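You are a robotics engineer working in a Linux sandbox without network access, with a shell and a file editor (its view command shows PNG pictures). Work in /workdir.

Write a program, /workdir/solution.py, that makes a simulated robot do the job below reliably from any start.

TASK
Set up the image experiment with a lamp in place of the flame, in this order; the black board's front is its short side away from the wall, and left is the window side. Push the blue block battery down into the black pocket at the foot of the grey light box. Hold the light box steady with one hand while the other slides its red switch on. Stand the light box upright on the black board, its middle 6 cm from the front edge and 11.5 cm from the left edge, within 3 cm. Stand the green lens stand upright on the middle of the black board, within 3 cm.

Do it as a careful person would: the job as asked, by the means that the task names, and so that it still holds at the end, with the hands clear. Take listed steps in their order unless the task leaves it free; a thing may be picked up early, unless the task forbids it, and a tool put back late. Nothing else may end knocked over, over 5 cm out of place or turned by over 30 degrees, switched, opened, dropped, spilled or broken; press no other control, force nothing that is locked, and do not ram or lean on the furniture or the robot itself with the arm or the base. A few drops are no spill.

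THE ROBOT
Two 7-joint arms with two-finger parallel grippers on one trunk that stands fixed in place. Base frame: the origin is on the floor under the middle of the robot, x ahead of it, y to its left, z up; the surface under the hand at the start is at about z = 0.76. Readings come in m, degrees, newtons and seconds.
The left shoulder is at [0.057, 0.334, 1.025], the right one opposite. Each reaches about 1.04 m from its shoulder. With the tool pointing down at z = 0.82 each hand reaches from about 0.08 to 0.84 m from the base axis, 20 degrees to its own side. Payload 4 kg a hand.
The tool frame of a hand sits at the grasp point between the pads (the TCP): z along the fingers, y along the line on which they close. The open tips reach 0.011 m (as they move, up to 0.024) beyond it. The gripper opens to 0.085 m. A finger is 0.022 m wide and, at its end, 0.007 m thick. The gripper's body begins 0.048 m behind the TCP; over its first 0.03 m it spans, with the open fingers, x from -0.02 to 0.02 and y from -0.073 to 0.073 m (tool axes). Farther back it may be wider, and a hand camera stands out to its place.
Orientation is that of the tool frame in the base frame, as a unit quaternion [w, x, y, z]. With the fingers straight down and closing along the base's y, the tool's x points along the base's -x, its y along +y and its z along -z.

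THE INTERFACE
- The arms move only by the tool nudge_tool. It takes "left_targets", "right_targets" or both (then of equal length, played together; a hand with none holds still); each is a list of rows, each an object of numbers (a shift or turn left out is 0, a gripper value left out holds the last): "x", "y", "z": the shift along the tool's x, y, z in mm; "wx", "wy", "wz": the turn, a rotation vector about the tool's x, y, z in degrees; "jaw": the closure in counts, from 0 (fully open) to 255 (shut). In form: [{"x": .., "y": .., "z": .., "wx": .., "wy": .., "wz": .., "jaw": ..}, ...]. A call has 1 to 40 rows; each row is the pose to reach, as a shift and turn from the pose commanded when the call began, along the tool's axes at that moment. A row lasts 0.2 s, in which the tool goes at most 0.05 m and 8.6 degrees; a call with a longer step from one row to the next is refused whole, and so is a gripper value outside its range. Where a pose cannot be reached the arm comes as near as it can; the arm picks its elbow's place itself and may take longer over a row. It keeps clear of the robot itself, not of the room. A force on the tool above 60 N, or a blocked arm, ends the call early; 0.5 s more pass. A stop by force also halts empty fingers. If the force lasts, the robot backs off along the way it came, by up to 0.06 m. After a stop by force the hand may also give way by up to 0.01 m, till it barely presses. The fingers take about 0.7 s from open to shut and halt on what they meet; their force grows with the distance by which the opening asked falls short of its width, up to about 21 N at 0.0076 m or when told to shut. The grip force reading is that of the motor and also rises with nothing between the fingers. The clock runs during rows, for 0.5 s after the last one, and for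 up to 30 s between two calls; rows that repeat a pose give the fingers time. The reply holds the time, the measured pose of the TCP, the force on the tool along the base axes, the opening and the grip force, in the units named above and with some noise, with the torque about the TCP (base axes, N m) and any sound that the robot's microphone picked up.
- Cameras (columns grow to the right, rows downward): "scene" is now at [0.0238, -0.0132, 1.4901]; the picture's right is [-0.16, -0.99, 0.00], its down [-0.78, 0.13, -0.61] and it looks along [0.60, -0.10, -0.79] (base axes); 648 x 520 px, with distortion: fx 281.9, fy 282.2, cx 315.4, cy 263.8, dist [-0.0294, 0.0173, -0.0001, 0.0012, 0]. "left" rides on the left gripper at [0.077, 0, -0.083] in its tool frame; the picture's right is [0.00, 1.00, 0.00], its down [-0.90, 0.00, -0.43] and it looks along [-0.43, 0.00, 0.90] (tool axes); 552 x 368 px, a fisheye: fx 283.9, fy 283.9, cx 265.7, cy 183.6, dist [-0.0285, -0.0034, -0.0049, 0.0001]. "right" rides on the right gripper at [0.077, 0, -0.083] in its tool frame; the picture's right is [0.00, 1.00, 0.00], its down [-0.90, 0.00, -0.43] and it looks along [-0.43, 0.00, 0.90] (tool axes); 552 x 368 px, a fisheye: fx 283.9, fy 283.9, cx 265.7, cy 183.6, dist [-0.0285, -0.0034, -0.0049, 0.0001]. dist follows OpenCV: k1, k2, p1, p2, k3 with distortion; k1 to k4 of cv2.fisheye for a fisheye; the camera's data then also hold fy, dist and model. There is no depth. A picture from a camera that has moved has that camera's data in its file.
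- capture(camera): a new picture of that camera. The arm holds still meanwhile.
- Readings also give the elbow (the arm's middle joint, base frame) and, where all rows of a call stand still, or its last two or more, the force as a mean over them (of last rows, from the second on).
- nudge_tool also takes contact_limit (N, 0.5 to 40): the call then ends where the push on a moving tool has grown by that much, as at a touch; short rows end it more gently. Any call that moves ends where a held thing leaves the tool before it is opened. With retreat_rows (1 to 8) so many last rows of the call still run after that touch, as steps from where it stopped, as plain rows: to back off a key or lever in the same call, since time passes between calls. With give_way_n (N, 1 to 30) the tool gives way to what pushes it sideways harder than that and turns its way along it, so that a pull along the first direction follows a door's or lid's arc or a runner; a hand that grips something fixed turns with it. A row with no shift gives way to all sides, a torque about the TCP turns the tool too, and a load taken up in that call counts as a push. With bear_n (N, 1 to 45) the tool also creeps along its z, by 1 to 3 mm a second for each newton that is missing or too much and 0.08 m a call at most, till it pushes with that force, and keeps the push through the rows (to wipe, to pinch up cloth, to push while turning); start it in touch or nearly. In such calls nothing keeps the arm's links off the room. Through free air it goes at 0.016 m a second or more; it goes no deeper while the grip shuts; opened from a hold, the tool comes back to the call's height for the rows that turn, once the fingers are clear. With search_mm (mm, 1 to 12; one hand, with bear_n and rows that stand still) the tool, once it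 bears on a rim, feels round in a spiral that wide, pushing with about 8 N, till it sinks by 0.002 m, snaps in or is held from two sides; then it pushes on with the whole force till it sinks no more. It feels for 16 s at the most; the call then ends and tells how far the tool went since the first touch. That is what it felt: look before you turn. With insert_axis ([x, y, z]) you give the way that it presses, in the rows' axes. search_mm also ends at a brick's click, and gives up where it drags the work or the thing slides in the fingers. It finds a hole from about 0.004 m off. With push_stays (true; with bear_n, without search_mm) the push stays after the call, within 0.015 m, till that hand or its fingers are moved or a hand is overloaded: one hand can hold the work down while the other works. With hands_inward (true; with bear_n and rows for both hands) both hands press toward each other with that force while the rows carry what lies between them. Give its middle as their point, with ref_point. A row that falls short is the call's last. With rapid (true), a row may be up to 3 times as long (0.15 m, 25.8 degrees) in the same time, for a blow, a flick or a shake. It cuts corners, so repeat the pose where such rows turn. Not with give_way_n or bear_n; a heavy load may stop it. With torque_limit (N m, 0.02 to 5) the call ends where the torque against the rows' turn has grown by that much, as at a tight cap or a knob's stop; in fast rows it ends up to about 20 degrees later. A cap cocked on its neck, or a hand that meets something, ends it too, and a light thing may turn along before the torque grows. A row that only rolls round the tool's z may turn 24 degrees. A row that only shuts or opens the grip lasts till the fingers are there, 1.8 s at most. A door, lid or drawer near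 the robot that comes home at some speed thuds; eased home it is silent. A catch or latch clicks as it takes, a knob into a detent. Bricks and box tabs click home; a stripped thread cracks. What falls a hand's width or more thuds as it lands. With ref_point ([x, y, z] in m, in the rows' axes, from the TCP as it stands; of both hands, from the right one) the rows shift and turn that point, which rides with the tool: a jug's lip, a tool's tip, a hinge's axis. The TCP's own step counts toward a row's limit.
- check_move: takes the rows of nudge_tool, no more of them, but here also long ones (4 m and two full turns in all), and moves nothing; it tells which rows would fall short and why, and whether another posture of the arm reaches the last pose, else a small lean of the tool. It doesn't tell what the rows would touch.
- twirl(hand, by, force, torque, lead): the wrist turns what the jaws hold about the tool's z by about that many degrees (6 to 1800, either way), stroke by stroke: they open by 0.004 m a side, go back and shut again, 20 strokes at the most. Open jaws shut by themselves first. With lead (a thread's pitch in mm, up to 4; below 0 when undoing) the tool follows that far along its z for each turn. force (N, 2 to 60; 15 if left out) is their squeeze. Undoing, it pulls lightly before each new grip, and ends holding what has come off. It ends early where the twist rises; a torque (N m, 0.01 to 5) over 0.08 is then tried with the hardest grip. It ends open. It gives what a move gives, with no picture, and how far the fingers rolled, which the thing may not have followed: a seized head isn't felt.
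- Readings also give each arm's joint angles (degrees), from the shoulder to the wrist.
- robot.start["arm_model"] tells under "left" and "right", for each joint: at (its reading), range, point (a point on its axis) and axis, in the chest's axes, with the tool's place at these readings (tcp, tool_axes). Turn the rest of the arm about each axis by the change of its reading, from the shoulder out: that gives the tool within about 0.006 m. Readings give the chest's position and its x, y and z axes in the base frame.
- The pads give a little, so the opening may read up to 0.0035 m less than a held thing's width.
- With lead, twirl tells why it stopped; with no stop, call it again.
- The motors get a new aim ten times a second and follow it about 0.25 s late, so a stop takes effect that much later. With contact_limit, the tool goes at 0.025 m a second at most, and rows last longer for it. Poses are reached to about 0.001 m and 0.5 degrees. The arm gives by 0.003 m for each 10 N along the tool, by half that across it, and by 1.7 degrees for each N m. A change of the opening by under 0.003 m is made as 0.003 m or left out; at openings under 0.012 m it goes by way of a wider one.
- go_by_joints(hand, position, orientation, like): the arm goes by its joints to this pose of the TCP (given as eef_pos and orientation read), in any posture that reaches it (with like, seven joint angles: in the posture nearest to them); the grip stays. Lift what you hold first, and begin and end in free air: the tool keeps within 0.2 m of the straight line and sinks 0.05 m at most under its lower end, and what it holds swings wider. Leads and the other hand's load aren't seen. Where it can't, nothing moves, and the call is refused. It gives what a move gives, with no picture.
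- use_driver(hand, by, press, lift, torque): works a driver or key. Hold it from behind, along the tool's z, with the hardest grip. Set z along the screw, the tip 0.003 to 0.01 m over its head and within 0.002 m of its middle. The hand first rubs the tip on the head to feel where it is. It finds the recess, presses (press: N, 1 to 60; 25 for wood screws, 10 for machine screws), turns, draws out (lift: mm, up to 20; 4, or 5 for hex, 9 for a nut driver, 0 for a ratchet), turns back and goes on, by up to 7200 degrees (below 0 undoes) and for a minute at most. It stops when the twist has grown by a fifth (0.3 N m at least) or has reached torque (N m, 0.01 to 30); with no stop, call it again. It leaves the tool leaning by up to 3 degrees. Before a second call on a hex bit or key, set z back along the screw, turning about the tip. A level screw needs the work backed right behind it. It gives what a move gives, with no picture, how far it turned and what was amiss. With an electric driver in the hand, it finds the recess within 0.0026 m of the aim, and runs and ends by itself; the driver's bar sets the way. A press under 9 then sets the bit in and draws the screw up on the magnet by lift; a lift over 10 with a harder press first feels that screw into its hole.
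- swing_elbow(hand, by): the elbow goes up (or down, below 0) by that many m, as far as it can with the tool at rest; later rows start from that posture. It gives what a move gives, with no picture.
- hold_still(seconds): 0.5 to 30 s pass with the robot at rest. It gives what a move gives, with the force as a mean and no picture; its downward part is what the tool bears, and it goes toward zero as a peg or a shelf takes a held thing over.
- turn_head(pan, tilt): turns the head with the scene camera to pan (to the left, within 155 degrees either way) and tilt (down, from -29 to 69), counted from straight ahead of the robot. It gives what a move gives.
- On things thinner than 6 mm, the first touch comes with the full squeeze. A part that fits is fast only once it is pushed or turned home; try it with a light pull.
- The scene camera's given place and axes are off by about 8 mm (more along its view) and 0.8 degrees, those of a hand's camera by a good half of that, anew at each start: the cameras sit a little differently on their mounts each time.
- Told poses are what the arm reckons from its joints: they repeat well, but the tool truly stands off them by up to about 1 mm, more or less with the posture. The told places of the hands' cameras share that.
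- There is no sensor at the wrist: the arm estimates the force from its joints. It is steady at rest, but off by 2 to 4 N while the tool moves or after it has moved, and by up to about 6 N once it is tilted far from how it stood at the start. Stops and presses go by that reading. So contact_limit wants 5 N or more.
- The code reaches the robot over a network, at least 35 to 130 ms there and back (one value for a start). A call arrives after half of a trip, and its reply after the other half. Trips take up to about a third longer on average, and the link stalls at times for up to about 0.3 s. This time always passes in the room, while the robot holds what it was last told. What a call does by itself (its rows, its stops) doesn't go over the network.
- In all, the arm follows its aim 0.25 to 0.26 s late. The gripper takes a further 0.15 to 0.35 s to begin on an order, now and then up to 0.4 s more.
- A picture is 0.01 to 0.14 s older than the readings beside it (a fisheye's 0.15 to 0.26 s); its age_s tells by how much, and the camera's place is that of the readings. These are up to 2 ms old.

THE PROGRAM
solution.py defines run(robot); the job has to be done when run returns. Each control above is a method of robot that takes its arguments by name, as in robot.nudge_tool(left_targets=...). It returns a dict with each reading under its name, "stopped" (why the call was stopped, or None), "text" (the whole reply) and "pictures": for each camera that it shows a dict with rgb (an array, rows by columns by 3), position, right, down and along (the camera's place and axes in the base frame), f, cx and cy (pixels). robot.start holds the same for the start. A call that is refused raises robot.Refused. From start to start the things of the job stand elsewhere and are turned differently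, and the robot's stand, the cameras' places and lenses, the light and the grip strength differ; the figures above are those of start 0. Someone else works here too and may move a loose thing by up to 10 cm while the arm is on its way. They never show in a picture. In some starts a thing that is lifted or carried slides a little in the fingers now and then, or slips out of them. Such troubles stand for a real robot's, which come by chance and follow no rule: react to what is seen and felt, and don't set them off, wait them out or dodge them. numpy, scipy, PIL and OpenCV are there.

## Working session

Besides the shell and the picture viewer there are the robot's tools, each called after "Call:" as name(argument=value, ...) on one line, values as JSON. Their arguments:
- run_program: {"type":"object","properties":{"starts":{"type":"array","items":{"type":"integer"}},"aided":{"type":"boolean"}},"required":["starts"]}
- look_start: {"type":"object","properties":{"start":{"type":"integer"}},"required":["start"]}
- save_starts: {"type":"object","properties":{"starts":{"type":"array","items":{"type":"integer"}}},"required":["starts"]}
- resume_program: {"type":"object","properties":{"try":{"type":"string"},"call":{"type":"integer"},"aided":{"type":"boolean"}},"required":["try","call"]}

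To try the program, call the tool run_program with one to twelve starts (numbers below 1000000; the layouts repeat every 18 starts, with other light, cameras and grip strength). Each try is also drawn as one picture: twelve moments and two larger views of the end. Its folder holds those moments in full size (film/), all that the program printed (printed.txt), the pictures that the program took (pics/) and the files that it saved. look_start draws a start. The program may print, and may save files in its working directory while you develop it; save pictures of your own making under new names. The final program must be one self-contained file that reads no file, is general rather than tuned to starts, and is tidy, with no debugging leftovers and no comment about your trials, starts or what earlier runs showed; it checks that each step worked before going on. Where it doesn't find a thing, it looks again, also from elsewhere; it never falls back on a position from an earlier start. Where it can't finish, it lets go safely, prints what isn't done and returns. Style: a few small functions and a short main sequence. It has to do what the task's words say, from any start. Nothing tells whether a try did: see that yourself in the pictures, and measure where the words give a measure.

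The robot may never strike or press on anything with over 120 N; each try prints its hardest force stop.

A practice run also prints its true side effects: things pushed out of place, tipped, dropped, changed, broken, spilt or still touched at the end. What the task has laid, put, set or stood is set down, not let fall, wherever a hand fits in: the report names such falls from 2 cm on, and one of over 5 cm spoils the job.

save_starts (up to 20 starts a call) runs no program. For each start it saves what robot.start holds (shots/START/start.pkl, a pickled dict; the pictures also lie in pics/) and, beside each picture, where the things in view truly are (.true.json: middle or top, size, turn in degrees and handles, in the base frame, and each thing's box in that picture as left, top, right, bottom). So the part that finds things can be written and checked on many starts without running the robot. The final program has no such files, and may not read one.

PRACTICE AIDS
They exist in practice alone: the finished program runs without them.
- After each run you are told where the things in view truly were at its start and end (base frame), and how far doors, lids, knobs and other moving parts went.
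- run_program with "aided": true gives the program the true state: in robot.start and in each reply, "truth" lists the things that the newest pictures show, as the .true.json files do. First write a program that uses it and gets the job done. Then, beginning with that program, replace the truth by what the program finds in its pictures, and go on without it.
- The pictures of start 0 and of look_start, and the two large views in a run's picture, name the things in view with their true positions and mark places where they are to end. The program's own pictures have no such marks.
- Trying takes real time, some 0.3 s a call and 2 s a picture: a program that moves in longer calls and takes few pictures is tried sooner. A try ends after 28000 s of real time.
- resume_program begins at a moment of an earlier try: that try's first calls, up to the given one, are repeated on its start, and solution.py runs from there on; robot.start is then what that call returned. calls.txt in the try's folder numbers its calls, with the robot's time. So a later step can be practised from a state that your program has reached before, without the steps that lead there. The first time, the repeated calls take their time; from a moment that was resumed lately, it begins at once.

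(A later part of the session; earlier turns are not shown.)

View /tmp/a.png

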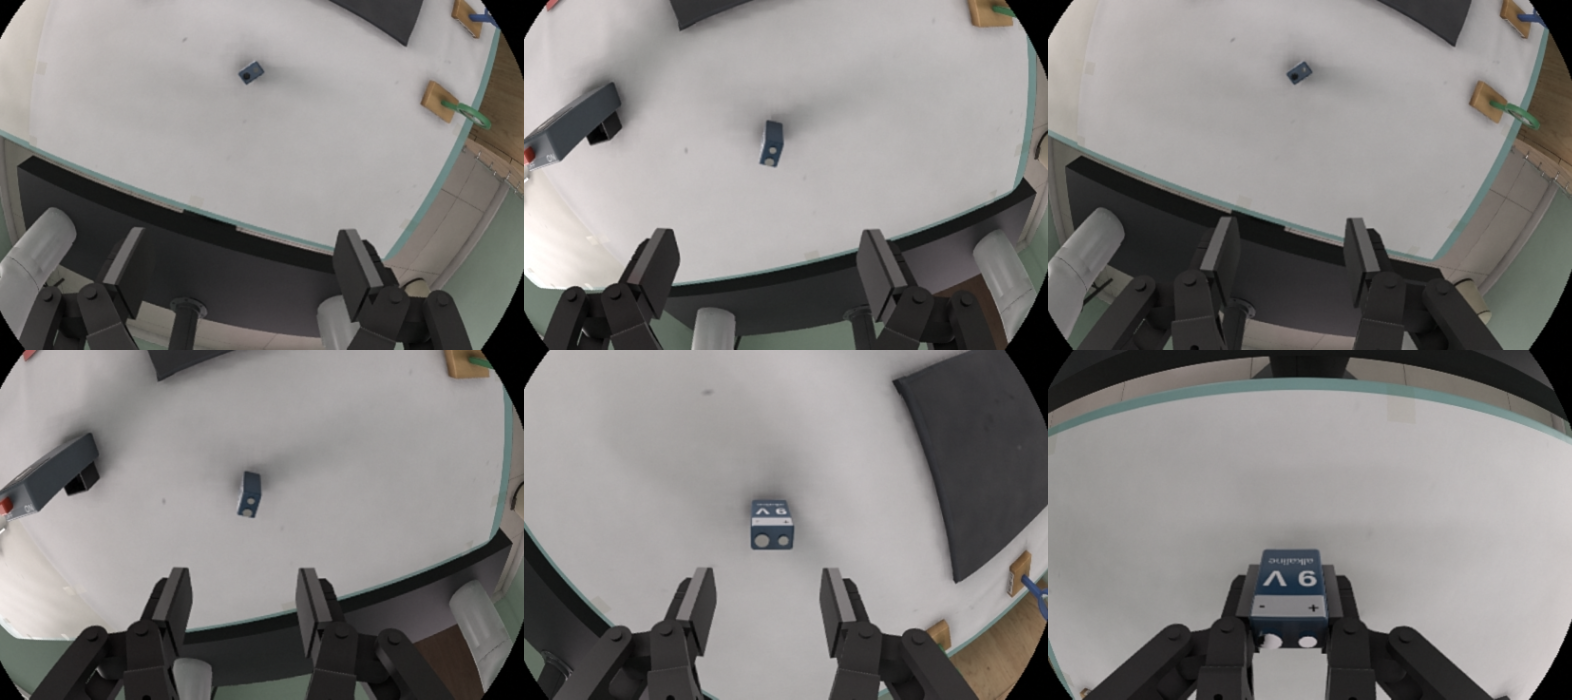

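```bash
cd /workdir; ls; ls dev runs; wc -l dev/p*.py; cat dev/p1_shapes.py
```

```text
__pycache__
dev
pics
runs
shots
solution.py
start0
tab.py
dev:
aided1.py
build.sh
crop.py
fitbox.py
fitfing.py
fitrest.py
inhand.py
lib0.py
lib1.py
mkexp.py
mounts.pkl
overlay.py
p1_shapes.py
p2_vision.py
p3_hand.py
p4_bench.py
p5_job.py
rl.py
sheet.py
tail.py
tfind.py
tplan.py
tr.sh
tv.py
vis0.py

runs:
002_start0
003_start0
004_start0
005_start1
005_start2
005_start3
005_start4
006_start0
006_start1
006_start3
007_start0
007_start1
007_start3
008_start0
009_start3
010_start3
011_start0
012_start0
012_start1
  238 dev/p1_shapes.py
  211 dev/p2_vision.py
  111 dev/p3_hand.py
  298 dev/p4_bench.py
  218 dev/p5_job.py
 1076 total
"""Set up the image experiment: battery in, lamp on, light box and lens stand on the board.

Things are found by fitting their outlines to the hand cameras' pictures. Every step is a
loop of looking and acting, so a thing that was moved or has slipped is simply found again.
The light box's label asks for the battery studs down, so the battery is turned over first.

Poses are 4x4 matrices in the base frame, in m; angles are in degrees; shapes are given in mm.
"""
import heapq
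import itertools
import math
from collections import namedtuple

import cv2
import numpy as np
from scipy.spatial import ConvexHull
from scipy.spatial.transform import Rotation

TABLE = 0.76
UP = np.array([0.0, 0.0, 1.0])


class Trouble(Exception):
    """Something didn't go as planned, so the step has to be taken up afresh."""


# ---------------------------------------------------------------- geometry

def pose(place=(0, 0, 0), turn=(0, 0, 0)):
    """The pose at a place, turned by a rotation vector."""
    matrix = np.eye(4)
    matrix[:3, :3] = cv2.Rodrigues(np.radians(np.array(turn, float)))[0]
    matrix[:3, 3] = place
    return matrix


def apply(matrix, points):
    return np.asarray(points) @ matrix[:3, :3].T + matrix[:3, 3]


def between(first, second):
    """The second pose as seen from the first."""
    return np.linalg.inv(first) @ second


def raised(matrix, height):
    return pose(UP * height) @ matrix


def altered(matrix, change):
    """A pose shifted by change[:3] and turned about its origin by change[3:], in base axes."""
    result = pose(turn=change[3:]) @ matrix
    result[:3, 3] = matrix[:3, 3] + change[:3]
    return result


def rotation_vector(matrix):
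    return Rotation.from_matrix(matrix[:3, :3]).as_rotvec(degrees=True)


def close(first, second, distance, angle):
    step = between(first, second)
    return np.linalg.norm(step[:3, 3]) < distance and np.linalg.norm(rotation_vector(step)) < angle


def azimuth(direction):
    return np.degrees(np.arctan2(direction[1], direction[0]))


def wrap(angle):
    return (angle + 180) % 360 - 180


def unit(vectors):
    return vectors / np.linalg.norm(vectors, axis=-1, keepdims=True)


# ---------------------------------------------------------------- shapes

# A tone is the mix of red, green and blue that drops across an outline, from inside to outside.
DARK, LIGHT, UNSEEN = np.full(3, -1 / 3), np.full(3, 1 / 3), np.zeros(3)
RED, GREEN, BLUE = np.array([[1, -0.5, -0.5], [-1, 0.7, -0.4], [-1, -0.3, 0.7]])
WOOD, NAVY = np.array([[0.8, -0.2, -1], [-0.9, -0.2, 0.3]])


class Part:
    """A convex piece of a thing or of the hand."""

    def __init__(self, corners, tone=DARK):
        self.corners, self.tone = np.array(corners) / 1000, tone
        self.planes = np.unique(ConvexHull(self.corners).equations.round(7), axis=0)
        mixes = np.random.default_rng(0).dirichlet(np.full(len(corners), 1 / len(corners)), 60)
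        self.cloud = np.vstack([self.corners, mixes @ self.corners])

    def distance(self, points):
        """How far at least each point is from this part; negative inside."""
        return (points @ self.planes[:, :3].T + self.planes[:, 3]).max(-1)

    def hides(self, eye, points):
        """Which points lie in or behind this part, seen from the eye."""
        rate = (points - eye) @ self.planes[:, :3].T + 1e-12
        crossing = -(self.planes @ np.r_[eye, 1]) / rate
        enter = np.where(rate < 0, crossing, -np.inf).max(1)
        leave = np.where(rate > 0, crossing, np.inf).min(1)
        return (enter < leave) & (enter < 0.997) & (leave > 0)

    def rim(self, eye, spacing):
        """Evenly spaced points on the part's outline, and the outline's direction at each."""
        rays = self.corners - eye
        along = unit(rays.mean(0))
        across = unit(np.cross(along, (0.3, 0.5, 0.81)))
        flat = rays @ np.c_[across, np.cross(along, across)] / np.abs(rays @ along)[:, None]
        loop = self.corners[cv2.convexHull(np.float32(1000 * flat), returnPoints=False)[:, 0]]
        sides = np.roll(loop, -1, 0) - loop
        marks = np.r_[0, np.cumsum(np.linalg.norm(np.cross(sides, along), axis=1))]
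        at = np.arange(spacing / 2, marks[-1], spacing)
        k = np.searchsorted(marks, at) - 1
        return loop[k] + sides[k] * ((at - marks[k]) / np.diff(marks)[k])[:, None], unit(sides[k])


def block(xs, ys, zs, tone=DARK, bevel=0.0):
    corners = np.array(list(itertools.product(xs, ys, zs)), float)
    inward = bevel * np.sign(corners.mean(0) - corners)
    return Part(np.unique(np.vstack([corners + inward * (1 - e) for e in np.eye(3)]), axis=0), tone)


def disc(radius, ys, height, tone):
    angles = np.linspace(0, 2 * np.pi, 24, endpoint=False)
    return Part([(radius * np.cos(a), y, height + radius * np.sin(a)) for a in angles for y in ys], tone)


# The coloured patch that a thing is spotted by: its colour's measure, its place and its area.
Mark = namedtuple("Mark", "tint place area")
# A way to hold a thing: the axis that the jaws close along, the height on its z axis, the width
# there, how far the TCP may stay short of that point, and a cost.
Grip = namedtuple("Grip", "axis height width short cost")


class Thing:
    """A thing's parts in its own frame, the main one first.

    `falls` are the turns that lay it down; `on_black` lets it be lighter than its background.
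    """

    def __init__(self, name, parts, mark=None, grips=(), falls=(), on_black=False):
        self.name, self.parts, self.mark, self.grips, self.on_black = name, parts, mark, grips, on_black
        self.cloud = np.vstack([part.cloud for part in parts])
        self.size = np.linalg.norm(np.ptp(self.cloud, axis=0))
        self.middle = parts[0].corners.mean(0)
        self.rests = [self.grounded(pose(turn=turn), 0) for turn in [(0, 0, 0), *falls]]

    def grounded(self, at, floor):
        """The pose raised or lowered so that the thing touches a level floor."""
        return raised(at, floor - apply(at, self.cloud)[:, 2].min())

    def outline(self, eye):
        """Points, directions and tones of the parts' outlines, as far as the eye sees them."""
        rims = [part.rim(eye, self.size / 45) for part in self.parts]
        points, directions = (np.vstack(column) for column in zip(*rims))
        owner = np.repeat(np.arange(len(rims)), [len(rim[0]) for rim in rims])
        tones = np.array([part.tone for part in self.parts])[owner]
        hidden = np.any([part.hides(eye, points) & (owner != k) for k, part in enumerate(self.parts)], 0)
        seen = tones.any(1) & ~hidden
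        return points[seen], directions[seen], tones[seen]

    def contrast(self, drops, tones):
        """How well drops of colour across the outline match its tones."""
        return (drops * tones).sum(-1) + 2 * self.on_black * np.maximum(drops.mean(-1), 0)


def redness(r, g, b):
    return (r - np.maximum(g, b)) / (r + g + 0.1)


def greenness(r, g, b):
    return 2 * (g - np.maximum(r, b)) / (r + g + 0.1)


def blueness(r, g, b):
    return 1.3 * (b - r) / (r + b + 0.1)


def light_box(switch_x):
    """x runs from OFF to ON, y from the pocket to the arrow; the origin is under the body."""
    parts = [block((-30, 30), (-15, 15), (0, 116), bevel=1.9),
             block((-17.6, 17.6), (-41.6, -15), (0, 28.5), bevel=0.6),
             block((switch_x - 7, switch_x + 7), (-2.8, 9), (116, 128), RED, bevel=1.2),
             block((-25.3, 25.3), (-15.2, -15.1), (66.7, 103.4), LIGHT),
             block((-22.3, 22.3), (15.1, 15.6), (68.2, 112.7))]
    return Thing("light box", parts, Mark(redness, np.array([switch_x, 3, 123]) / 1000, 220e-6),
                 grips=[Grip(0, 0.094, 0.06, 0.024, 0), Grip(1, 0.094, 0.03, 0.024, 4)],
                 falls=[(-90, 0, 0), (107, 0, 0), (0, 90, 0), (0, -90, 0)], on_black=switch_x > 0)


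def lens_stand(name, tone, tint):
    """The ring stands in the x-z plane; the origin is under the foot."""
    parts = [disc(29, (-4, 4), 91, tone),
             block((-5, 5), (-4, 4), (14, 62), tone),
             block((-33, 33), (-22, 22), (0, 14), WOOD, bevel=0.6)]
    return Thing(name, parts, Mark(tint, 0.084 * UP, 900e-6),
                 grips=[Grip(0, 0.085, 0.058, 0, 0), Grip(0, 0.007, 0.066, 0.03, 300),
                        Grip(1, 0.007, 0.044, 0.03, 300)],
                 falls=[(101, 0, 0), (0, 92.5, 0)], on_black=True)


def battery():
    """x runs from the + stud to the - stud and z toward the studs; the origin is in the middle."""
    parts = [block((-13.2, 13.2), (-8.7, 8.7), (-24.2, 21.2), NAVY, bevel=0.8),
             block((-12, 12), (8.75, 8.8), (9.6, 20), LIGHT),
             block((-12, 12), (-8.8, -8.75), (9.6, 20), LIGHT),
             block((-9.2, 10.5), (-3.5, 3.5), (21.2, 24.4), UNSEEN)]
    return Thing("battery", parts, Mark(blueness, -0.002 * UP, 800e-6),
                 grips=[Grip(0, 0.006, 0.0264, 0.03, 0), Grip(1, 0.006, 0.0174, 0.03, 15),
                        Grip(2, 0, 0.0486, 0.03, 15)],
                 falls=[(180, 0, 0), (90, 0, 0), (-90, 0, 0), (0, 90, 0), (0, -90, 0)])


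BATTERY, BOX, LIT_BOX = battery(), light_box(-8), light_box(8)
LENS = lens_stand("green lens stand", GREEN, greenness)
OTHER_LENS = lens_stand("blue lens stand", BLUE, blueness)
# The board's x runs from its front toward the wall; the origin is under its middle.
BOARD = Thing("black board", [block((-216, 216), (-110, 110), (0, 15))])
BOARD_CORNER = BOARD.cloud.max(0)
# The battery in the light box's frame: studs down on the pocket's floor, + under the + sign.
SEAT = pose((0, -0.0288, 0.0285), (180, 0, 0))


def gripper(width):
    """The fingers, their links and the palm in the tool frame, at that opening."""
    inner = 500 * width - 1
    fingers = [block((-11.5, 11.5), (s * inner, s * (inner + 11)), (-25, 24 - 0.006 * inner ** 2))
               for s in (-1, 1)]
    links = [Part([(x, s * y, z) for x in (-20, 20)
                   for y, z in ((inner + 3, -22), (inner + 25, -15), (10, -55), (66, -55))]) for s in (-1, 1)]
    return fingers + links + [block((-22, 22), (-45, 45), (-80, -46))]


CAMERA_AND_WRIST = [block((30, 100), (-50, 50), (-125, -72)), block((-44, 44), (-44, 44), (-350, -58), bevel=22)]
```

```bash
cd /workdir; cat dev/p2_vision.py
```

```text
# ---------------------------------------------------------------- seeing

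Fit = namedtuple("Fit", "pose quality edges")
Edges = namedtuple("Edges", "points pixels normals weights")
# How far a fit may shift and turn a pose; HELD is in the tool's axes.
RESTING = np.diag([0.02, 0.02, 0, 0, 0, 15])
LEANING = np.diag([0.02, 0.02, 0.004, 8, 8, 15])
HELD = np.diag([0.005, 0.003, 0.005, 1.5, 8, 1.5])


class View:
    """One picture of a hand's fisheye camera, with the table's white scaled to 1.

    `mount` corrects the camera's told pose; `blockers` are (thing, pose, parts) that hide things.
    """

    def __init__(self, picture, mount, blockers):
        axes = np.c_[picture["right"], picture["down"], picture["along"]]
        self.told = pose(picture["position"], rotation_vector(axes))
        self.camera, self.blockers = self.told @ mount, blockers
        self.focal = np.array([picture["f"], picture["fy"]])
        self.centre = np.array([picture["cx"], picture["cy"]])
        self.bend = np.r_[np.array(picture["dist"])[::-1], 1]
        image = cv2.GaussianBlur(np.float32(picture["rgb"]), (0, 0), 0.7)
        level = image.min(2)
        self.image = image / np.median(image[level >= np.percentile(level, 65)], axis=0)

    @property
    def eye(self):
        return self.camera[:3, 3]

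    def project(self, points, camera=None):
        local = apply(np.linalg.inv(self.camera if camera is None else camera), points)
        off = np.linalg.norm(local[..., :2], axis=-1, keepdims=True) + 1e-12
        angle = np.arctan2(off, local[..., 2:])
        return self.centre + self.focal * local[..., :2] / off * angle * np.polyval(self.bend, angle ** 2)

    def on_level(self, pixel, height):
        """Where a pixel's ray meets the level plane at that height."""
        off = (pixel - self.centre) / self.focal
        angle = radius = np.linalg.norm(off) + 1e-12
        for _ in range(5):
            angle = radius / np.polyval(self.bend, angle ** 2)
        ray = self.camera[:3, :3] @ np.r_[off / radius * np.sin(angle), np.cos(angle)]
        return self.eye + ray * (height - self.eye[2]) / min(ray[2], -1e-3)

    def scale(self, point):
        """Pixels per metre at that point."""
        return self.focal[0] / np.linalg.norm(point - self.eye)

    def colours(self, pixels):
        grid = np.float32(pixels).reshape(-1, pixels.shape[-2], 2)
        found = cv2.remap(self.image, grid, None, cv2.INTER_LINEAR, borderMode=cv2.BORDER_REPLICATE)
        return found.reshape(*pixels.shape[:-1], 3)

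    def shows(self, thing, points):
        """Which of a thing's points are in the picture and not behind something else."""
        pixels = self.project(points)
        seen = ((pixels > 3) & (pixels < np.array(self.image.shape[1::-1]) - 4)).all(1)
        seen &= np.linalg.norm(pixels - self.centre, axis=1) < 0.93 * self.focal[0]
        for other, at, parts in self.blockers:
            if other is not thing:
                eye, local = (apply(np.linalg.inv(at), p) for p in (self.eye, points))
                seen &= ~np.any([part.hides(eye, local) for part in parts], 0)
        return seen

    def outline(self, thing, at):
        """The outline in view: points, pixels, outward normals, tones, and how far it's to be trusted."""
        points, directions, tones = thing.outline(apply(np.linalg.inv(at), self.eye))
        keep = self.shows(thing, apply(at, points))
        pixels, ahead = (self.project(apply(at, points[keep] + d)) for d in (0, 1e-4 * directions[keep]))
        trust = min(1, 0.5 + keep.mean()) if keep.sum() > max(12, 0.3 * len(keep)) else 0
        return points[keep], pixels, unit(ahead - pixels)[:, ::-1] * (1, -1), tones[keep], trust


def solve(residuals, x, tolerance):
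    """Robust least squares, from x on, for parameters that are expected within 1 of zero."""
    for _ in range(3):
        r = residuals(x)
        slope = np.array([(residuals(x + e) - r) / 1e-3 for e in 1e-3 * np.eye(len(x))])
        weighted = slope / (tolerance ** 2 + r ** 2)
        x = x - np.linalg.solve(weighted @ slope.T + np.eye(len(x)), weighted @ r + x)
    return x


def find_edges(view, thing, at, reach):
    """The picture's edges within reach (pixels) of the thing's outline; None if too little shows."""
    points, pixels, normals, tones, trust = view.outline(thing, at)
    if not trust:
        return None
    steps = np.arange(-reach - 1.5, reach + 1.51, 0.5)
    profile = view.colours(pixels[:, None] + normals[:, None] * steps[:, None])
    drop = thing.contrast(profile[:, :-4] - profile[:, 4:], tones[:, None])
    before, here, after, steps = drop[:, :-2], drop[:, 1:-1], drop[:, 2:], steps[3:-3]
    peaks = here * ((here >= before) & (here >= after))
    best = np.arange(len(points)), np.argmax(peaks * np.exp(-(steps / reach) ** 2), 1)
    bulge = np.maximum(2 * here - before - after, 1e-6)[best]
    offsets = steps[best[1]] + np.clip(0.25 * (after - before)[best] / bulge, -0.5, 0.5)
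    weights = trust * np.clip((peaks[best] - 0.02) / 0.035, 0, 1)
    return Edges(points, pixels + normals * offsets[:, None], normals, weights)


def misses(view, edges, at, camera=None):
    """How far (pixels) the outline at that pose lies from the edges that were found."""
    return ((view.project(apply(at, edges.points), camera) - edges.pixels) * edges.normals).sum(1)


def refine(view, thing, guess, leeway):
    """Pull a guessed pose onto the picture's edges. Quality is the share of the outline that fits."""
    x, scale = np.zeros(6), view.scale(apply(guess, thing.middle))
    for reach in np.geomspace(max(5, 0.05 * thing.size * scale), 2, 4).round():
        edges = find_edges(view, thing, altered(guess, leeway @ x), reach)
        if edges is None:
            return Fit(guess, 0, None)
        x = solve(lambda y: edges.weights * misses(view, edges, altered(guess, leeway @ y)), x, reach / 4)
    at, tolerance = altered(guess, leeway @ x), max(0.7, 0.0006 * scale)
    return Fit(at, np.mean(edges.weights * np.exp(-0.5 * (misses(view, edges, at) / tolerance) ** 2)), edges)


def best_shift(view, thing, at):
    """The outline's contrast at its best small shift across the view, and the pose so shifted."""
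    _, pixels, normals, tones, trust = view.outline(thing, at)
    if not trust:
        return 0, at
    middle = apply(at, thing.middle)
    step = max(1.2, view.scale(middle) * thing.size / 45)
    shifts = step * (np.indices((9, 9)).reshape(2, -1).T - 4)
    inside, outside = (view.colours(pixels + shifts[:, None] + s * step * normals) for s in (-1, 1))
    scores = trust * np.clip(thing.contrast(inside - outside, tones) / 0.2, -0.5, 1).mean(1)
    moved = view.on_level(view.project(middle) + shifts[scores.argmax()], middle[2])
    return scores.max(), pose(moved - middle) @ at


def best_of(fits):
    return max(fits, key=lambda fit: fit.quality, default=Fit(None, 0, None))


def best_fit(view, thing, guesses, leeway):
    """Rank guessed poses by contrast, refine the most promising, and return the best fit."""
    ranked = sorted((best_shift(view, thing, at) for at in guesses), key=lambda pair: -pair[0])
    return best_of(refine(view, thing, at, leeway) for score, at in ranked[:5] if score > 0.15)


def patches(view, thing):
    """Pixels at the middle of patches that have the colour and about the size of a thing's mark."""
    tint, found = thing.mark.tint(*view.image.transpose(2, 0, 1)), []
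    for level in (0.3, 0.2, 0.11):
        mask = cv2.morphologyEx(np.uint8(tint > level), cv2.MORPH_CLOSE, np.ones((3, 3)))
        _, _, stats, middles = cv2.connectedComponentsWithStats(mask)
        for area, pixel in zip(stats[1:, 4], middles[1:]):
            place = view.on_level(pixel, TABLE + 0.02)
            scale = view.scale(place)
            if (area > 5 and 0.2 < area / scale ** 2 / thing.mark.area < 5
                    and 0.1 < place[0] < 1.1 and abs(place[1]) < 0.6 and view.shows(thing, place[None])[0]
                    and all(np.linalg.norm(pixel - other) > 0.007 * scale for other in found)):
                found.append(pixel)
    return found


def guesses_at(view, thing, pixel, rest, floor):
    """Poses all round, in one way of resting on the floor, that put the thing's mark on that pixel."""
    for yaw in range(0, 360, 12):
        at = pose(turn=(0, 0, yaw)) @ rest
        mark = apply(at, thing.mark.place)
        height = floor(view.on_level(pixel, TABLE + mark[2])) + mark[2]
        yield pose(view.on_level(pixel, height) - mark) @ at


def board_guesses():
    for x, y, yaw in itertools.product(np.arange(0.6, 1, 0.07), np.arange(-0.28, 0.3, 0.07), range(-24, 25, 8)):
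        yield pose((x, y, TABLE), (0, 0, yaw))


def surface(view, thing, at, points):
    """The colours at points (mm) of a thing's surface, or None if they aren't all in view."""
    points = apply(at, np.array(points) / 1000)
    return view.colours(view.project(points)) if view.shows(thing, points).all() else None


def plus_lead(view, at):
    """How much more the battery's + end looks like a + than its - end does; 0 if it can't be read."""
    eye = apply(np.linalg.inv(at), view.eye)
    grid = itertools.product((-8.2, 8.2), np.linspace(-2.4, 2.4, 13), np.linspace(14.6, 19, 12))
    colours = surface(view, BATTERY, at, [(x + dx, np.copysign(8.8, eye[1]), z) for x, dx, z in grid])
    if colours is None or abs(unit(eye)[1]) / np.linalg.norm(eye) < 2.8:
        return 0
    signs = colours.mean(1).reshape(2, 13, 12)
    rows = signs / np.percentile(signs, 85, axis=1, keepdims=True)
    stroke = (1 - rows.mean(2)).max(1)
    return stroke[0] - stroke[1]


def best_mount(views, edges, thing, guess):
    """The camera's mounting error that makes several views of a resting thing agree, and the thing's pose."""
    leeway, x = np.array([0.005, 0.005, 0.008, 0.5, 0.5, 0.5]), np.zeros(12)

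    def unpack(y):
        return pose(*np.split(leeway * y[:6], 2)), altered(guess, RESTING @ y[6:])

    def residuals(y):
        mount, at = unpack(y)
        return np.concatenate([e.weights * misses(v, e, at, v.told @ mount) for v, e in zip(views, edges)])

    for tolerance in (6, 3, 1.5, 0.7, 0.5):
        x = solve(residuals, x, tolerance)
        for view in views:
            view.camera = view.told @ unpack(x)[0]
        edges = [find_edges(view, thing, unpack(x)[1], 2 + tolerance // 2) or e for view, e in zip(views, edges)]
    return unpack(x)
```

```bash
cd /workdir; cat dev/p3_hand.py
```

```text
# ---------------------------------------------------------------- moving

HIGH = 0.99  # a tool at this height is clear of everything on the table


def stance(place, heading, pitch, roll=0):
    """A tool pose. With no heading and pitch the fingers point down and the camera is toward the robot."""
    return pose(place, (0, 0, heading)) @ pose(turn=(roll, 0, 0)) @ pose(turn=(0, 180 - pitch, 0))


def at_least(tool, height):
    return raised(tool, max(0, height - tool[2, 3]))


class Hand:
    """One arm with its gripper and camera."""

    def __init__(self, robot, side, sign):
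        self.robot, self.side, self.sign = robot, side, sign
        self.shoulder = np.array([0.057, 0.334 * sign, 1.025])
        self.home = stance((0.32, 0.4 * sign, 1.05), 180, 0)
        self.mount = np.eye(4)
        self.read(robot.start)

    def read(self, reply):
        turn = Rotation.from_quat(np.roll(reply[self.side + "_orientation"], -1)).as_rotvec(degrees=True)
        self.tool = pose(reply[self.side + "_eef_pos"], turn)
        self.width, self.stopped = reply[self.side + "_width"], reply.get("stopped")

    def easy_heading(self, place):
        """The heading at which the wrist is in the middle of its range."""
        return azimuth(place - self.shoulder) + 180 * self.sign

    def coordinates(self, tool):
        """x, y, z, heading, pitch and roll, with the heading counted as the wrist has to turn."""
        heading, roll, tilt = Rotation.from_matrix(tool[:3, :3]).as_euler("ZXY", degrees=True)
        easy = self.easy_heading(tool[:3, 3])
        return np.r_[tool[:3, 3], easy + wrap(heading - easy), wrap(180 - tilt), roll]

    def strain(self, tool):
        """A cost that grows as a pose, or the way up from it, nears the arm's limits."""
        heading, pitch = self.coordinates(tool)[3:5]
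        wrist, raised_wrist = (apply(t, -0.31 * UP) for t in (tool, at_least(tool, HIGH)))
        stretch, raised_stretch = (np.linalg.norm(w - self.shoulder) for w in (wrist, raised_wrist))
        excess = [(stretch - 0.65) / 0.006, (raised_stretch - 0.68) / 0.005, (0.3 - stretch) / 0.005,
                  (0.15 - wrist[0]) / 0.004, (abs(pitch) - 55) / 1.5,
                  (abs(heading - self.easy_heading(tool[:3, 3])) - 130) / 4]
        return np.sum(np.maximum(excess, 0) ** 2)

    def way(self, start, end, step, turn=7):
        """Poses from after the start up to the end, at most a step and a turn apart."""
        first, last = self.coordinates(start), self.coordinates(end)
        count = int(max(np.linalg.norm((last - first)[:3]) / step, np.linalg.norm((last - first)[3:]) / turn))
        return [stance(c[:3], *c[3:]) for c in np.linspace(first, last, count + 2)[1:]]

    def follow(self, tools, **options):
        """Go through the poses, till something stops the arm."""
        for k in range(0, len(tools), 20):
            steps = [between(self.tool, tool) for tool in tools[k:k + 20]]
            rows = [dict(zip(("x", "y", "z", "wx", "wy", "wz"),
                             np.r_[1000 * step[:3, 3], rotation_vector(step)].tolist())) for step in steps]
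            self.read(self.robot.nudge_tool(**{self.side + "_targets": rows}, **options))
            if self.stopped:
                return

    def confirm(self, tool):
        if not close(self.tool, tool, 0.004, 3):
            raise Trouble(f"the {self.side} hand didn't arrive ({self.stopped or 'out of reach'})")

    def move(self, tool, step=0.035, **options):
        self.follow(self.way(self.tool, tool, step), **options)
        self.confirm(tool)

    def feel(self, tool, force):
        """Creep toward a pose till the push reaches that force; True if it did."""
        self.follow(self.way(self.tool, tool, 0.002), contact_limit=force)
        return bool(self.stopped)

    def jaws(self, width):
        counts = int(np.clip(round(255 * (1 - width / 0.085)), 0, 255))
        self.read(self.robot.nudge_tool(**{self.side + "_targets": [{"jaw": counts}]}))

    def rise(self):
        if self.tool[2, 3] < HIGH - 0.05:
            self.follow(self.way(self.tool, at_least(self.tool, HIGH), 0.03))

    def travel(self, tool):
        """Go up, across with the arm in its natural posture, and down to a pose in free air."""
        self.rise()
        above = at_least(tool, HIGH)
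        twist = self.coordinates(above)[3] - self.easy_heading(above[:3, 3])
        like = [-self.sign * azimuth(above[:3, 3] - self.shoulder), 20, 0, 90, 0, 60, -self.sign * twist]
        try:
            self.read(self.robot.go_by_joints(
                hand=self.side, position=above[:3, 3].tolist(), like=np.array(like).tolist(),
                orientation=np.roll(Rotation.from_matrix(above[:3, :3]).as_quat(), 1).tolist()))
        except self.robot.Refused:
            self.follow(self.way(self.tool, above, 0.035))
        if not close(self.tool, tool, 0.003, 2):
            self.move(tool)

    def park(self):
        if not close(self.tool, self.home, 0.02, 10):
            self.travel(self.home)

    def picture(self):
        """A picture taken once the arm has come to rest."""
        self.read(self.robot.hold_still(seconds=0.5))
        return self.robot.capture(camera=self.side)["pictures"][self.side]
```

```bash
cd /workdir; cat dev/p4_bench.py
```

```text
# ---------------------------------------------------------------- finding things

FAIR, SURE = 0.42, 0.62  # qualities of a fit
EYE, GAZE = np.array([0.077, 0, -0.083]), np.array([-0.34, 0, 0.94])  # the camera, in the tool frame
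# Points on the table that things are sought round, and the heading that each is looked at with.
LOOKOUTS = [((0.36, 0), 200), ((0.5, 0.2), 300), ((0.55, -0.25), 60), ((0.75, -0.05), 180),
            ((0.35, 0.15), 240), ((0.35, -0.2), 120), ((0.55, 0), 340)]
# The wrist's twist, the pitch and the distance of the views that a camera is calibrated with.
ROUND_VIEWS = [(125, 20, 0.26), (60, -20, 0.22), (0, -40, 0.32), (-60, 0, 0.22), (-125, 10, 0.24)]


class Eyes:
    """The two hands as carriers of cameras, and where the things were last seen (`at`)."""

    def __init__(self, robot):
        self.left, self.right = self.hands = Hand(robot, "left", 1), Hand(robot, "right", -1)
        self.at, self.view = {}, None
        self.dice, self.failures = np.random.default_rng(0), 0

    def whim(self):
        """A random cost, so that what failed repeatedly is tried in another way."""
        return self.dice.uniform(0, 8 * min(4, max(0, self.failures - 1)))

    def floor(self, points, margin=0.0):
        """The height of what lies under each point: the table or, within the margin, the board."""
        local = apply(np.linalg.inv(self.at.get(BOARD, pose((9, 0, 0)))), points)
        return TABLE + BOARD_CORNER[2] * (np.abs(local[..., :2]) < BOARD_CORNER[:2] + margin).all(-1)

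    def look(self, hand):
        picture = hand.picture()
        blockers = [(None, each.tool, gripper(each.width)) for each in self.hands]
        blockers += [(thing, at, thing.parts) for thing, at in self.at.items() if thing is not BOARD]
        self.view = View(picture, hand.mount, blockers)
        return self.view

    def look_at(self, hand, target, distance, heading=None, pitch=10):
        """Look at a point, from as near that heading and pitch as the arm comes with ease."""
        def cost(h, p, tool):
            eye = apply(tool, EYE)
            hidden = sum(part.hides(*(apply(np.linalg.inv(at), q) for q in (eye, target[None])))[0]
                         for thing, at in self.at.items() for part in thing.parts[:1]
                         if thing is not BOARD and np.linalg.norm((at[:3, 3] - target)[:2]) > 0.04)
            turn = 0.03 * abs(wrap(h - now)) if heading is None else 0.5 * abs(wrap(h - heading))
            return hand.strain(tool) + 50 * hidden + turn + 0.3 * abs(p - pitch) + self.whim()

        now = hand.coordinates(hand.tool)[3]
        options = [(h, p, at_least(stance(target, h, p) @ pose(-EYE - distance * GAZE), HIGH - 0.045))
                   for h in range(0, 360, 20) for p in range(-50, 31, 10)]
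        (self.left if hand is self.right else self.right).park()
        hand.travel(min(options, key=lambda option: cost(*option))[2])
        return self.look(hand)

    def guesses(self, thing):
        """Groups of poses that a thing may have in the newest view."""
        if thing is BOARD:
            return [board_guesses()]
        return [guesses_at(self.view, thing, pixel, rest, self.floor)
                for pixel in patches(self.view, thing) for rest in thing.rests]

    def settled(self, thing, at):
        """The nearest pose in which the thing rests flat."""
        up = at[:3, :3] @ max((rest[2, :3] for rest in thing.rests), key=lambda rest_up: rest_up @ at[2, :3])
        level = altered(at, np.r_[0, 0, 0, Rotation.align_vectors(UP, up)[0].as_rotvec(degrees=True)])
        return thing.grounded(level, TABLE if thing is BOARD else self.floor(apply(at, thing.middle)))

    def note(self, thing, at):
        """Keep a fitted pose; the battery's ends are told apart wherever its signs can be read."""
        reverse = thing is BATTERY and plus_lead(self.view, at) < -0.05
        self.at[thing] = at @ pose(turn=(0, 0, 180 * reverse))

    def spot(self, thing):
        """Seek a thing in the newest view: where it was, then anywhere, then also leaning."""
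        view, last = self.view, [self.at[thing]] if thing in self.at else []
        fit = best_fit(view, thing, [self.settled(thing, at) for at in last], RESTING)
        if fit.quality < SURE:
            fit = best_of([fit] + [best_fit(view, thing, group, RESTING) for group in self.guesses(thing)])
        if fit.quality < SURE and thing is not BOARD:
            leaning = best_of(best_fit(view, thing, group, LEANING) for group in [last, *self.guesses(thing)])
            fit = leaning if leaning.quality > max(SURE, fit.quality + 0.15) else fit
        if fit.quality > FAIR:
            self.note(thing, fit.pose)
        return fit.quality > FAIR

    def find(self, thing, heading=None):
        """A thing's pose from a close look; if it isn't where it was, it is sought all over the table."""
        for place, outlook in LOOKOUTS + LOOKOUTS[:1]:
            if thing in self.at:
                self.look_at(self.right, apply(self.at[thing], thing.middle), 0.22 + 0.45 * thing.size, heading)
                if self.spot(thing):
                    return self.at[thing]
                del self.at[thing]
            self.look_at(self.right, np.r_[place, TABLE], 0.38, outlook, 0)
            self.spot(thing)
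        raise Trouble(f"the {thing.name} can't be found")

    def survey(self, things):
        """Find these things again, with one look over the table if that will do."""
        self.look_at(self.right, np.array([0.55, -0.04, TABLE]), 0.45, 0, 0)
        for thing in [thing for thing in things if not self.spot(thing)]:
            self.find(thing)

    def track(self, hand, thing):
        """Refit a thing from where the hand is; it has to be about where it was."""
        last = self.at[thing]
        view = self.look(hand)
        fit = best_of([refine(view, thing, last, RESTING), best_fit(view, thing, [last], RESTING)])
        if fit.quality > 0.3:
            self.note(thing, fit.pose)
        if fit.quality <= 0.3 or not close(last, self.at[thing], 0.02, 20):
            raise Trouble(f"the {thing.name} isn't as it was last seen")
        return self.at[thing]

    def calibrate(self, hand, thing):
        """Work out how the hand's camera sits on its mount, from views all round a thing."""
        guess, views, fits = self.settled(thing, self.at[thing]), [], []
        middle = apply(guess, thing.cloud.mean(0))
        for twist, pitch, distance in ROUND_VIEWS[::-hand.sign]:
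            views.append(self.look_at(hand, middle, distance, hand.easy_heading(middle) + twist, pitch))
            fits.append(best_of(best_fit(views[-1], thing, [altered(guess, np.r_[shift, 0, 0, 0, 0])], LEANING)
                                for shift in 0.008 * np.array([(0, 0), (1, 1), (1, -1), (-1, 1), (-1, -1)])))
            if fits[-1].quality < FAIR:
                raise Trouble(f"the {thing.name} isn't as it was last seen")
        mount, at = best_mount(views, [fit.edges for fit in fits], thing, guess)
        checks = [refine(view, thing, at, RESTING) for view in views]
        if not all(fit.quality > FAIR and close(fit.pose, at, 0.004, 4) for fit in checks):
            raise Trouble(f"the views of the {thing.name} don't agree")
        hand.mount, self.at[thing] = mount, at


# ---------------------------------------------------------------- handling things

# A thing in a hand: the tool's pose in the thing's frame, and the thing's width between the jaws.
Hold = namedtuple("Hold", "hand thing grasp width")
SKIM = 0.012  # things are carried this low, so that a slip does no harm
JAW_ROOM = 0.025


def gap(parts, at, points):
    local = apply(np.linalg.inv(at), points)
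    return min(part.distance(local).min() for part in parts)


def crowding(parts, at, points):
    """A cost that grows as the parts come near the points."""
    return (400 * max(0, 0.025 - gap(parts, at, points))) ** 2


def cheapest_path(end, cost):
    """The cheapest nodes from (0, 0, 0) to the end; the third number of a node never falls."""
    queue, seen = [(0, 0, [(0, 0, 0)])], set()
    while True:
        _, spent, path = heapq.heappop(queue)
        if path[-1] == end:
            return path[1:]
        if path[-1] not in seen and path[-1][2] <= end[2]:
            seen.add(path[-1])
            spent += cost(path[-1])
            for node in itertools.product(*(range(n - (k < 2), n + 2) for k, n in enumerate(path[-1]))):
                total = spent + math.dist(node, path[-1])
                heapq.heappush(queue, (total + 1.2 * math.dist(node, end), total, path + [node]))


class Bench(Eyes):
    """Picks things up, carries them and sets them down."""

    hold, box = None, BOX

    def others(self, thing):
        """Points on all the things that stand on the table, but this one."""
        return np.vstack([(9, 0, 0)] + [apply(at, other.cloud) for other, at in self.at.items()
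                                        if other not in (thing, BOARD)])

    def headroom(self, points, margin=0.0):
        return (points[:, 2] - self.floor(points, margin)).min()

    def grasps(self, thing, goal):
        """Grasps, with their costs and widths, that suit the thing both where it is and at the goal."""
        at, others = self.at[thing], self.others(thing)
        for grip in thing.grips:
            shut, spread = gripper(grip.width), gripper(min(0.085, grip.width + JAW_ROOM)) + CAMERA_AND_WRIST
            corners, line = np.vstack([part.corners for part in shut + CAMERA_AND_WRIST]), at[:3, grip.axis]
            if max(abs(line[2]), abs(goal[2, grip.axis])) > 0.4:
                continue
            for side, pitch in itertools.product((1, -1), range(-55, 56, 5)):
                roll = side * np.degrees(np.arcsin(line[2]))
                aim = between(at, stance(apply(at, grip.height * UP), azimuth(line) - 90 * side, pitch, roll))
                for short in np.arange(0, grip.short + 0.001, 0.002):
                    grasp = aim @ pose(-short * UP)
                    if (min(self.headroom(apply(end @ grasp, corners)) for end in (at, goal)) > 0.002
                            and gap(spread, grasp, thing.cloud) > 0.002):
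                        cost = sum(crowding(spread, end @ grasp, others) for end in (at, goal))
                        yield cost + grip.cost + 1000 * short + 0.3 * abs(pitch) + 3 * max(0, pitch - 35), grasp, grip.width
                        break

    def plan(self, thing, goals):
        """The cheapest hold, and the one of the goals that it leads to."""
        options = []
        for goal in goals:
            for (cost, grasp, width), hand in itertools.product(self.grasps(thing, goal), self.hands):
                ends = self.at[thing] @ grasp, goal @ grasp
                turn = abs(hand.coordinates(ends[0])[3] - hand.coordinates(ends[1])[3])
                cost += sum(map(hand.strain, ends)) + 0.03 * turn + 5 * (hand is self.left) + self.whim()
                options.append((cost, Hold(hand, thing, grasp, width), goal))
        if not options:
            raise Trouble(f"there is no way to take the {thing.name}")
        return min(options, key=lambda option: option[0])[1:]

    def pick(self, hold):
        """Come down on a thing, looking on the way, and close the jaws on it."""
        hand, thing, grasp, width = hold
        (self.left if hand is self.right else self.right).park()
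        hand.travel(raised(self.at[thing] @ grasp, 0.08))
        hand.jaws(width + JAW_ROOM)
        hand.move(raised(self.track(hand, thing) @ grasp, 0.07))
        hand.move(self.at[thing] @ grasp, 0.005, contact_limit=8)
        if not close(self.track(hand, thing) @ grasp, hand.tool, 0.002, 3):
            hand.move(self.at[thing] @ grasp, 0.003, contact_limit=8)
        hand.jaws(0)
        self.hold = hold._replace(grasp=grasp @ pose(between(self.at[thing] @ grasp, hand.tool)[:3, 3] * (1, 0, 1)))
        if not -0.005 < hand.width - width < 0.003:
            raise Trouble(f"the jaws didn't close on the {thing.name} as they should")

    def check_hold(self):
        """See that the thing is still in the jaws, and allow for it if it has slid."""
        hand, thing, grasp, width = self.hold
        self.at[thing] = at = hand.tool @ np.linalg.inv(grasp)
        view = self.look(hand)
        if hand.width < width - 0.007:
            raise Trouble(f"the {thing.name} slipped out")
        leeway = np.kron(np.eye(2), hand.tool[:3, :3]) @ HELD
        fit = refine(view, thing, at, leeway)
        if fit.quality < SURE:
            guesses = [raised(hand.tool @ pose(turn=(0, swing, 0)) @ np.linalg.inv(grasp), -sunk)
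                       for sunk in np.arange(0, 0.03, 0.006) for swing in (0, -15, 15)]
            fit = best_of([fit] + [refine(view, thing, guess, leeway) for guess in guesses])
        if fit.quality > 0.5 and not close(fit.pose, at, 0.003, 4):
            self.at[thing], self.hold = fit.pose, self.hold._replace(grasp=between(fit.pose, hand.tool))

    def skimming(self, tool):
        """That tool pose, at the height at which the held thing just clears the table or the board."""
        cloud = apply(tool @ np.linalg.inv(self.hold.grasp), self.hold.thing.cloud)
        return raised(tool, SKIM - self.headroom(cloud, 0.025))

    def route(self, goal):
        """Tool poses along the roomiest way to the goal that doesn't stray toward the table's edges."""
        hand, thing, grasp, width = self.hold
        first, last = hand.coordinates(hand.tool), hand.coordinates(goal @ grasp)
        parts, others, cell = gripper(width) + CAMERA_AND_WRIST, self.others(thing), 0.014
        end = (*((last - first)[:2] / cell).round(), np.linalg.norm((last - first)[3:]) // 20 + 1)
        low, high = np.minimum(first, last)[:2] - 0.02, np.maximum(first, last)[:2] + 0.06

        def tool_at(node):
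            angles = first[3:] + (last - first)[3:] * node[2] / end[2]
            return self.skimming(stance(first[:3] + (cell * node[0], cell * node[1], 0), *angles))

        def cost(node):
            tool = tool_at(node)
            stray = np.r_[0, low - tool[:2, 3], tool[:2, 3] - high].max()
            return (hand.strain(tool) + crowding(parts, tool, others) + (400 * stray) ** 2
                    + crowding(thing.parts, tool @ np.linalg.inv(grasp), others))

        return [tool_at(node) for node in cheapest_path(end, cost)]

    def carry(self, goal):
        """Carry the held thing low to just above the goal, checking the hold every few centimetres."""
        hand = self.hold.hand
        hand.move(self.skimming(hand.tool), 0.005)
        self.check_hold()
        route = self.route(goal)
        for k in range(0, len(route), 4):
            stops = [hand.tool] + [self.skimming(tool) for tool in route[k:k + 4]]
            hand.follow([tool for leg in zip(stops, stops[1:]) for tool in hand.way(*leg, 0.015)])
            hand.confirm(stops[-1])
            self.check_hold()
        hand.move(self.skimming(goal @ self.hold.grasp), 0.005)

    def let_go(self):
        """Set down what is held, right where it is, and lift both hands clear."""
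        if self.hold:
            (hand, thing, grasp, width), self.hold = self.hold, None
            drop = self.headroom(apply(hand.tool @ np.linalg.inv(grasp), thing.cloud))
            if drop > 0.005 and hand.width > width - 0.007:
                hand.feel(raised(hand.tool, -drop - 0.004), 6)
            if thing in self.at:
                self.at[thing] = hand.tool @ np.linalg.inv(grasp)
            hand.jaws(width + JAW_ROOM)
            hand.rise()
        for hand in self.hands:
            hand.rise()

    def move(self, thing, goals):
        """Move a thing from where it was last seen to one of the goals."""
        hold, goal = self.plan(thing, goals)
        self.pick(hold)
        self.carry(goal)
        self.let_go()
```

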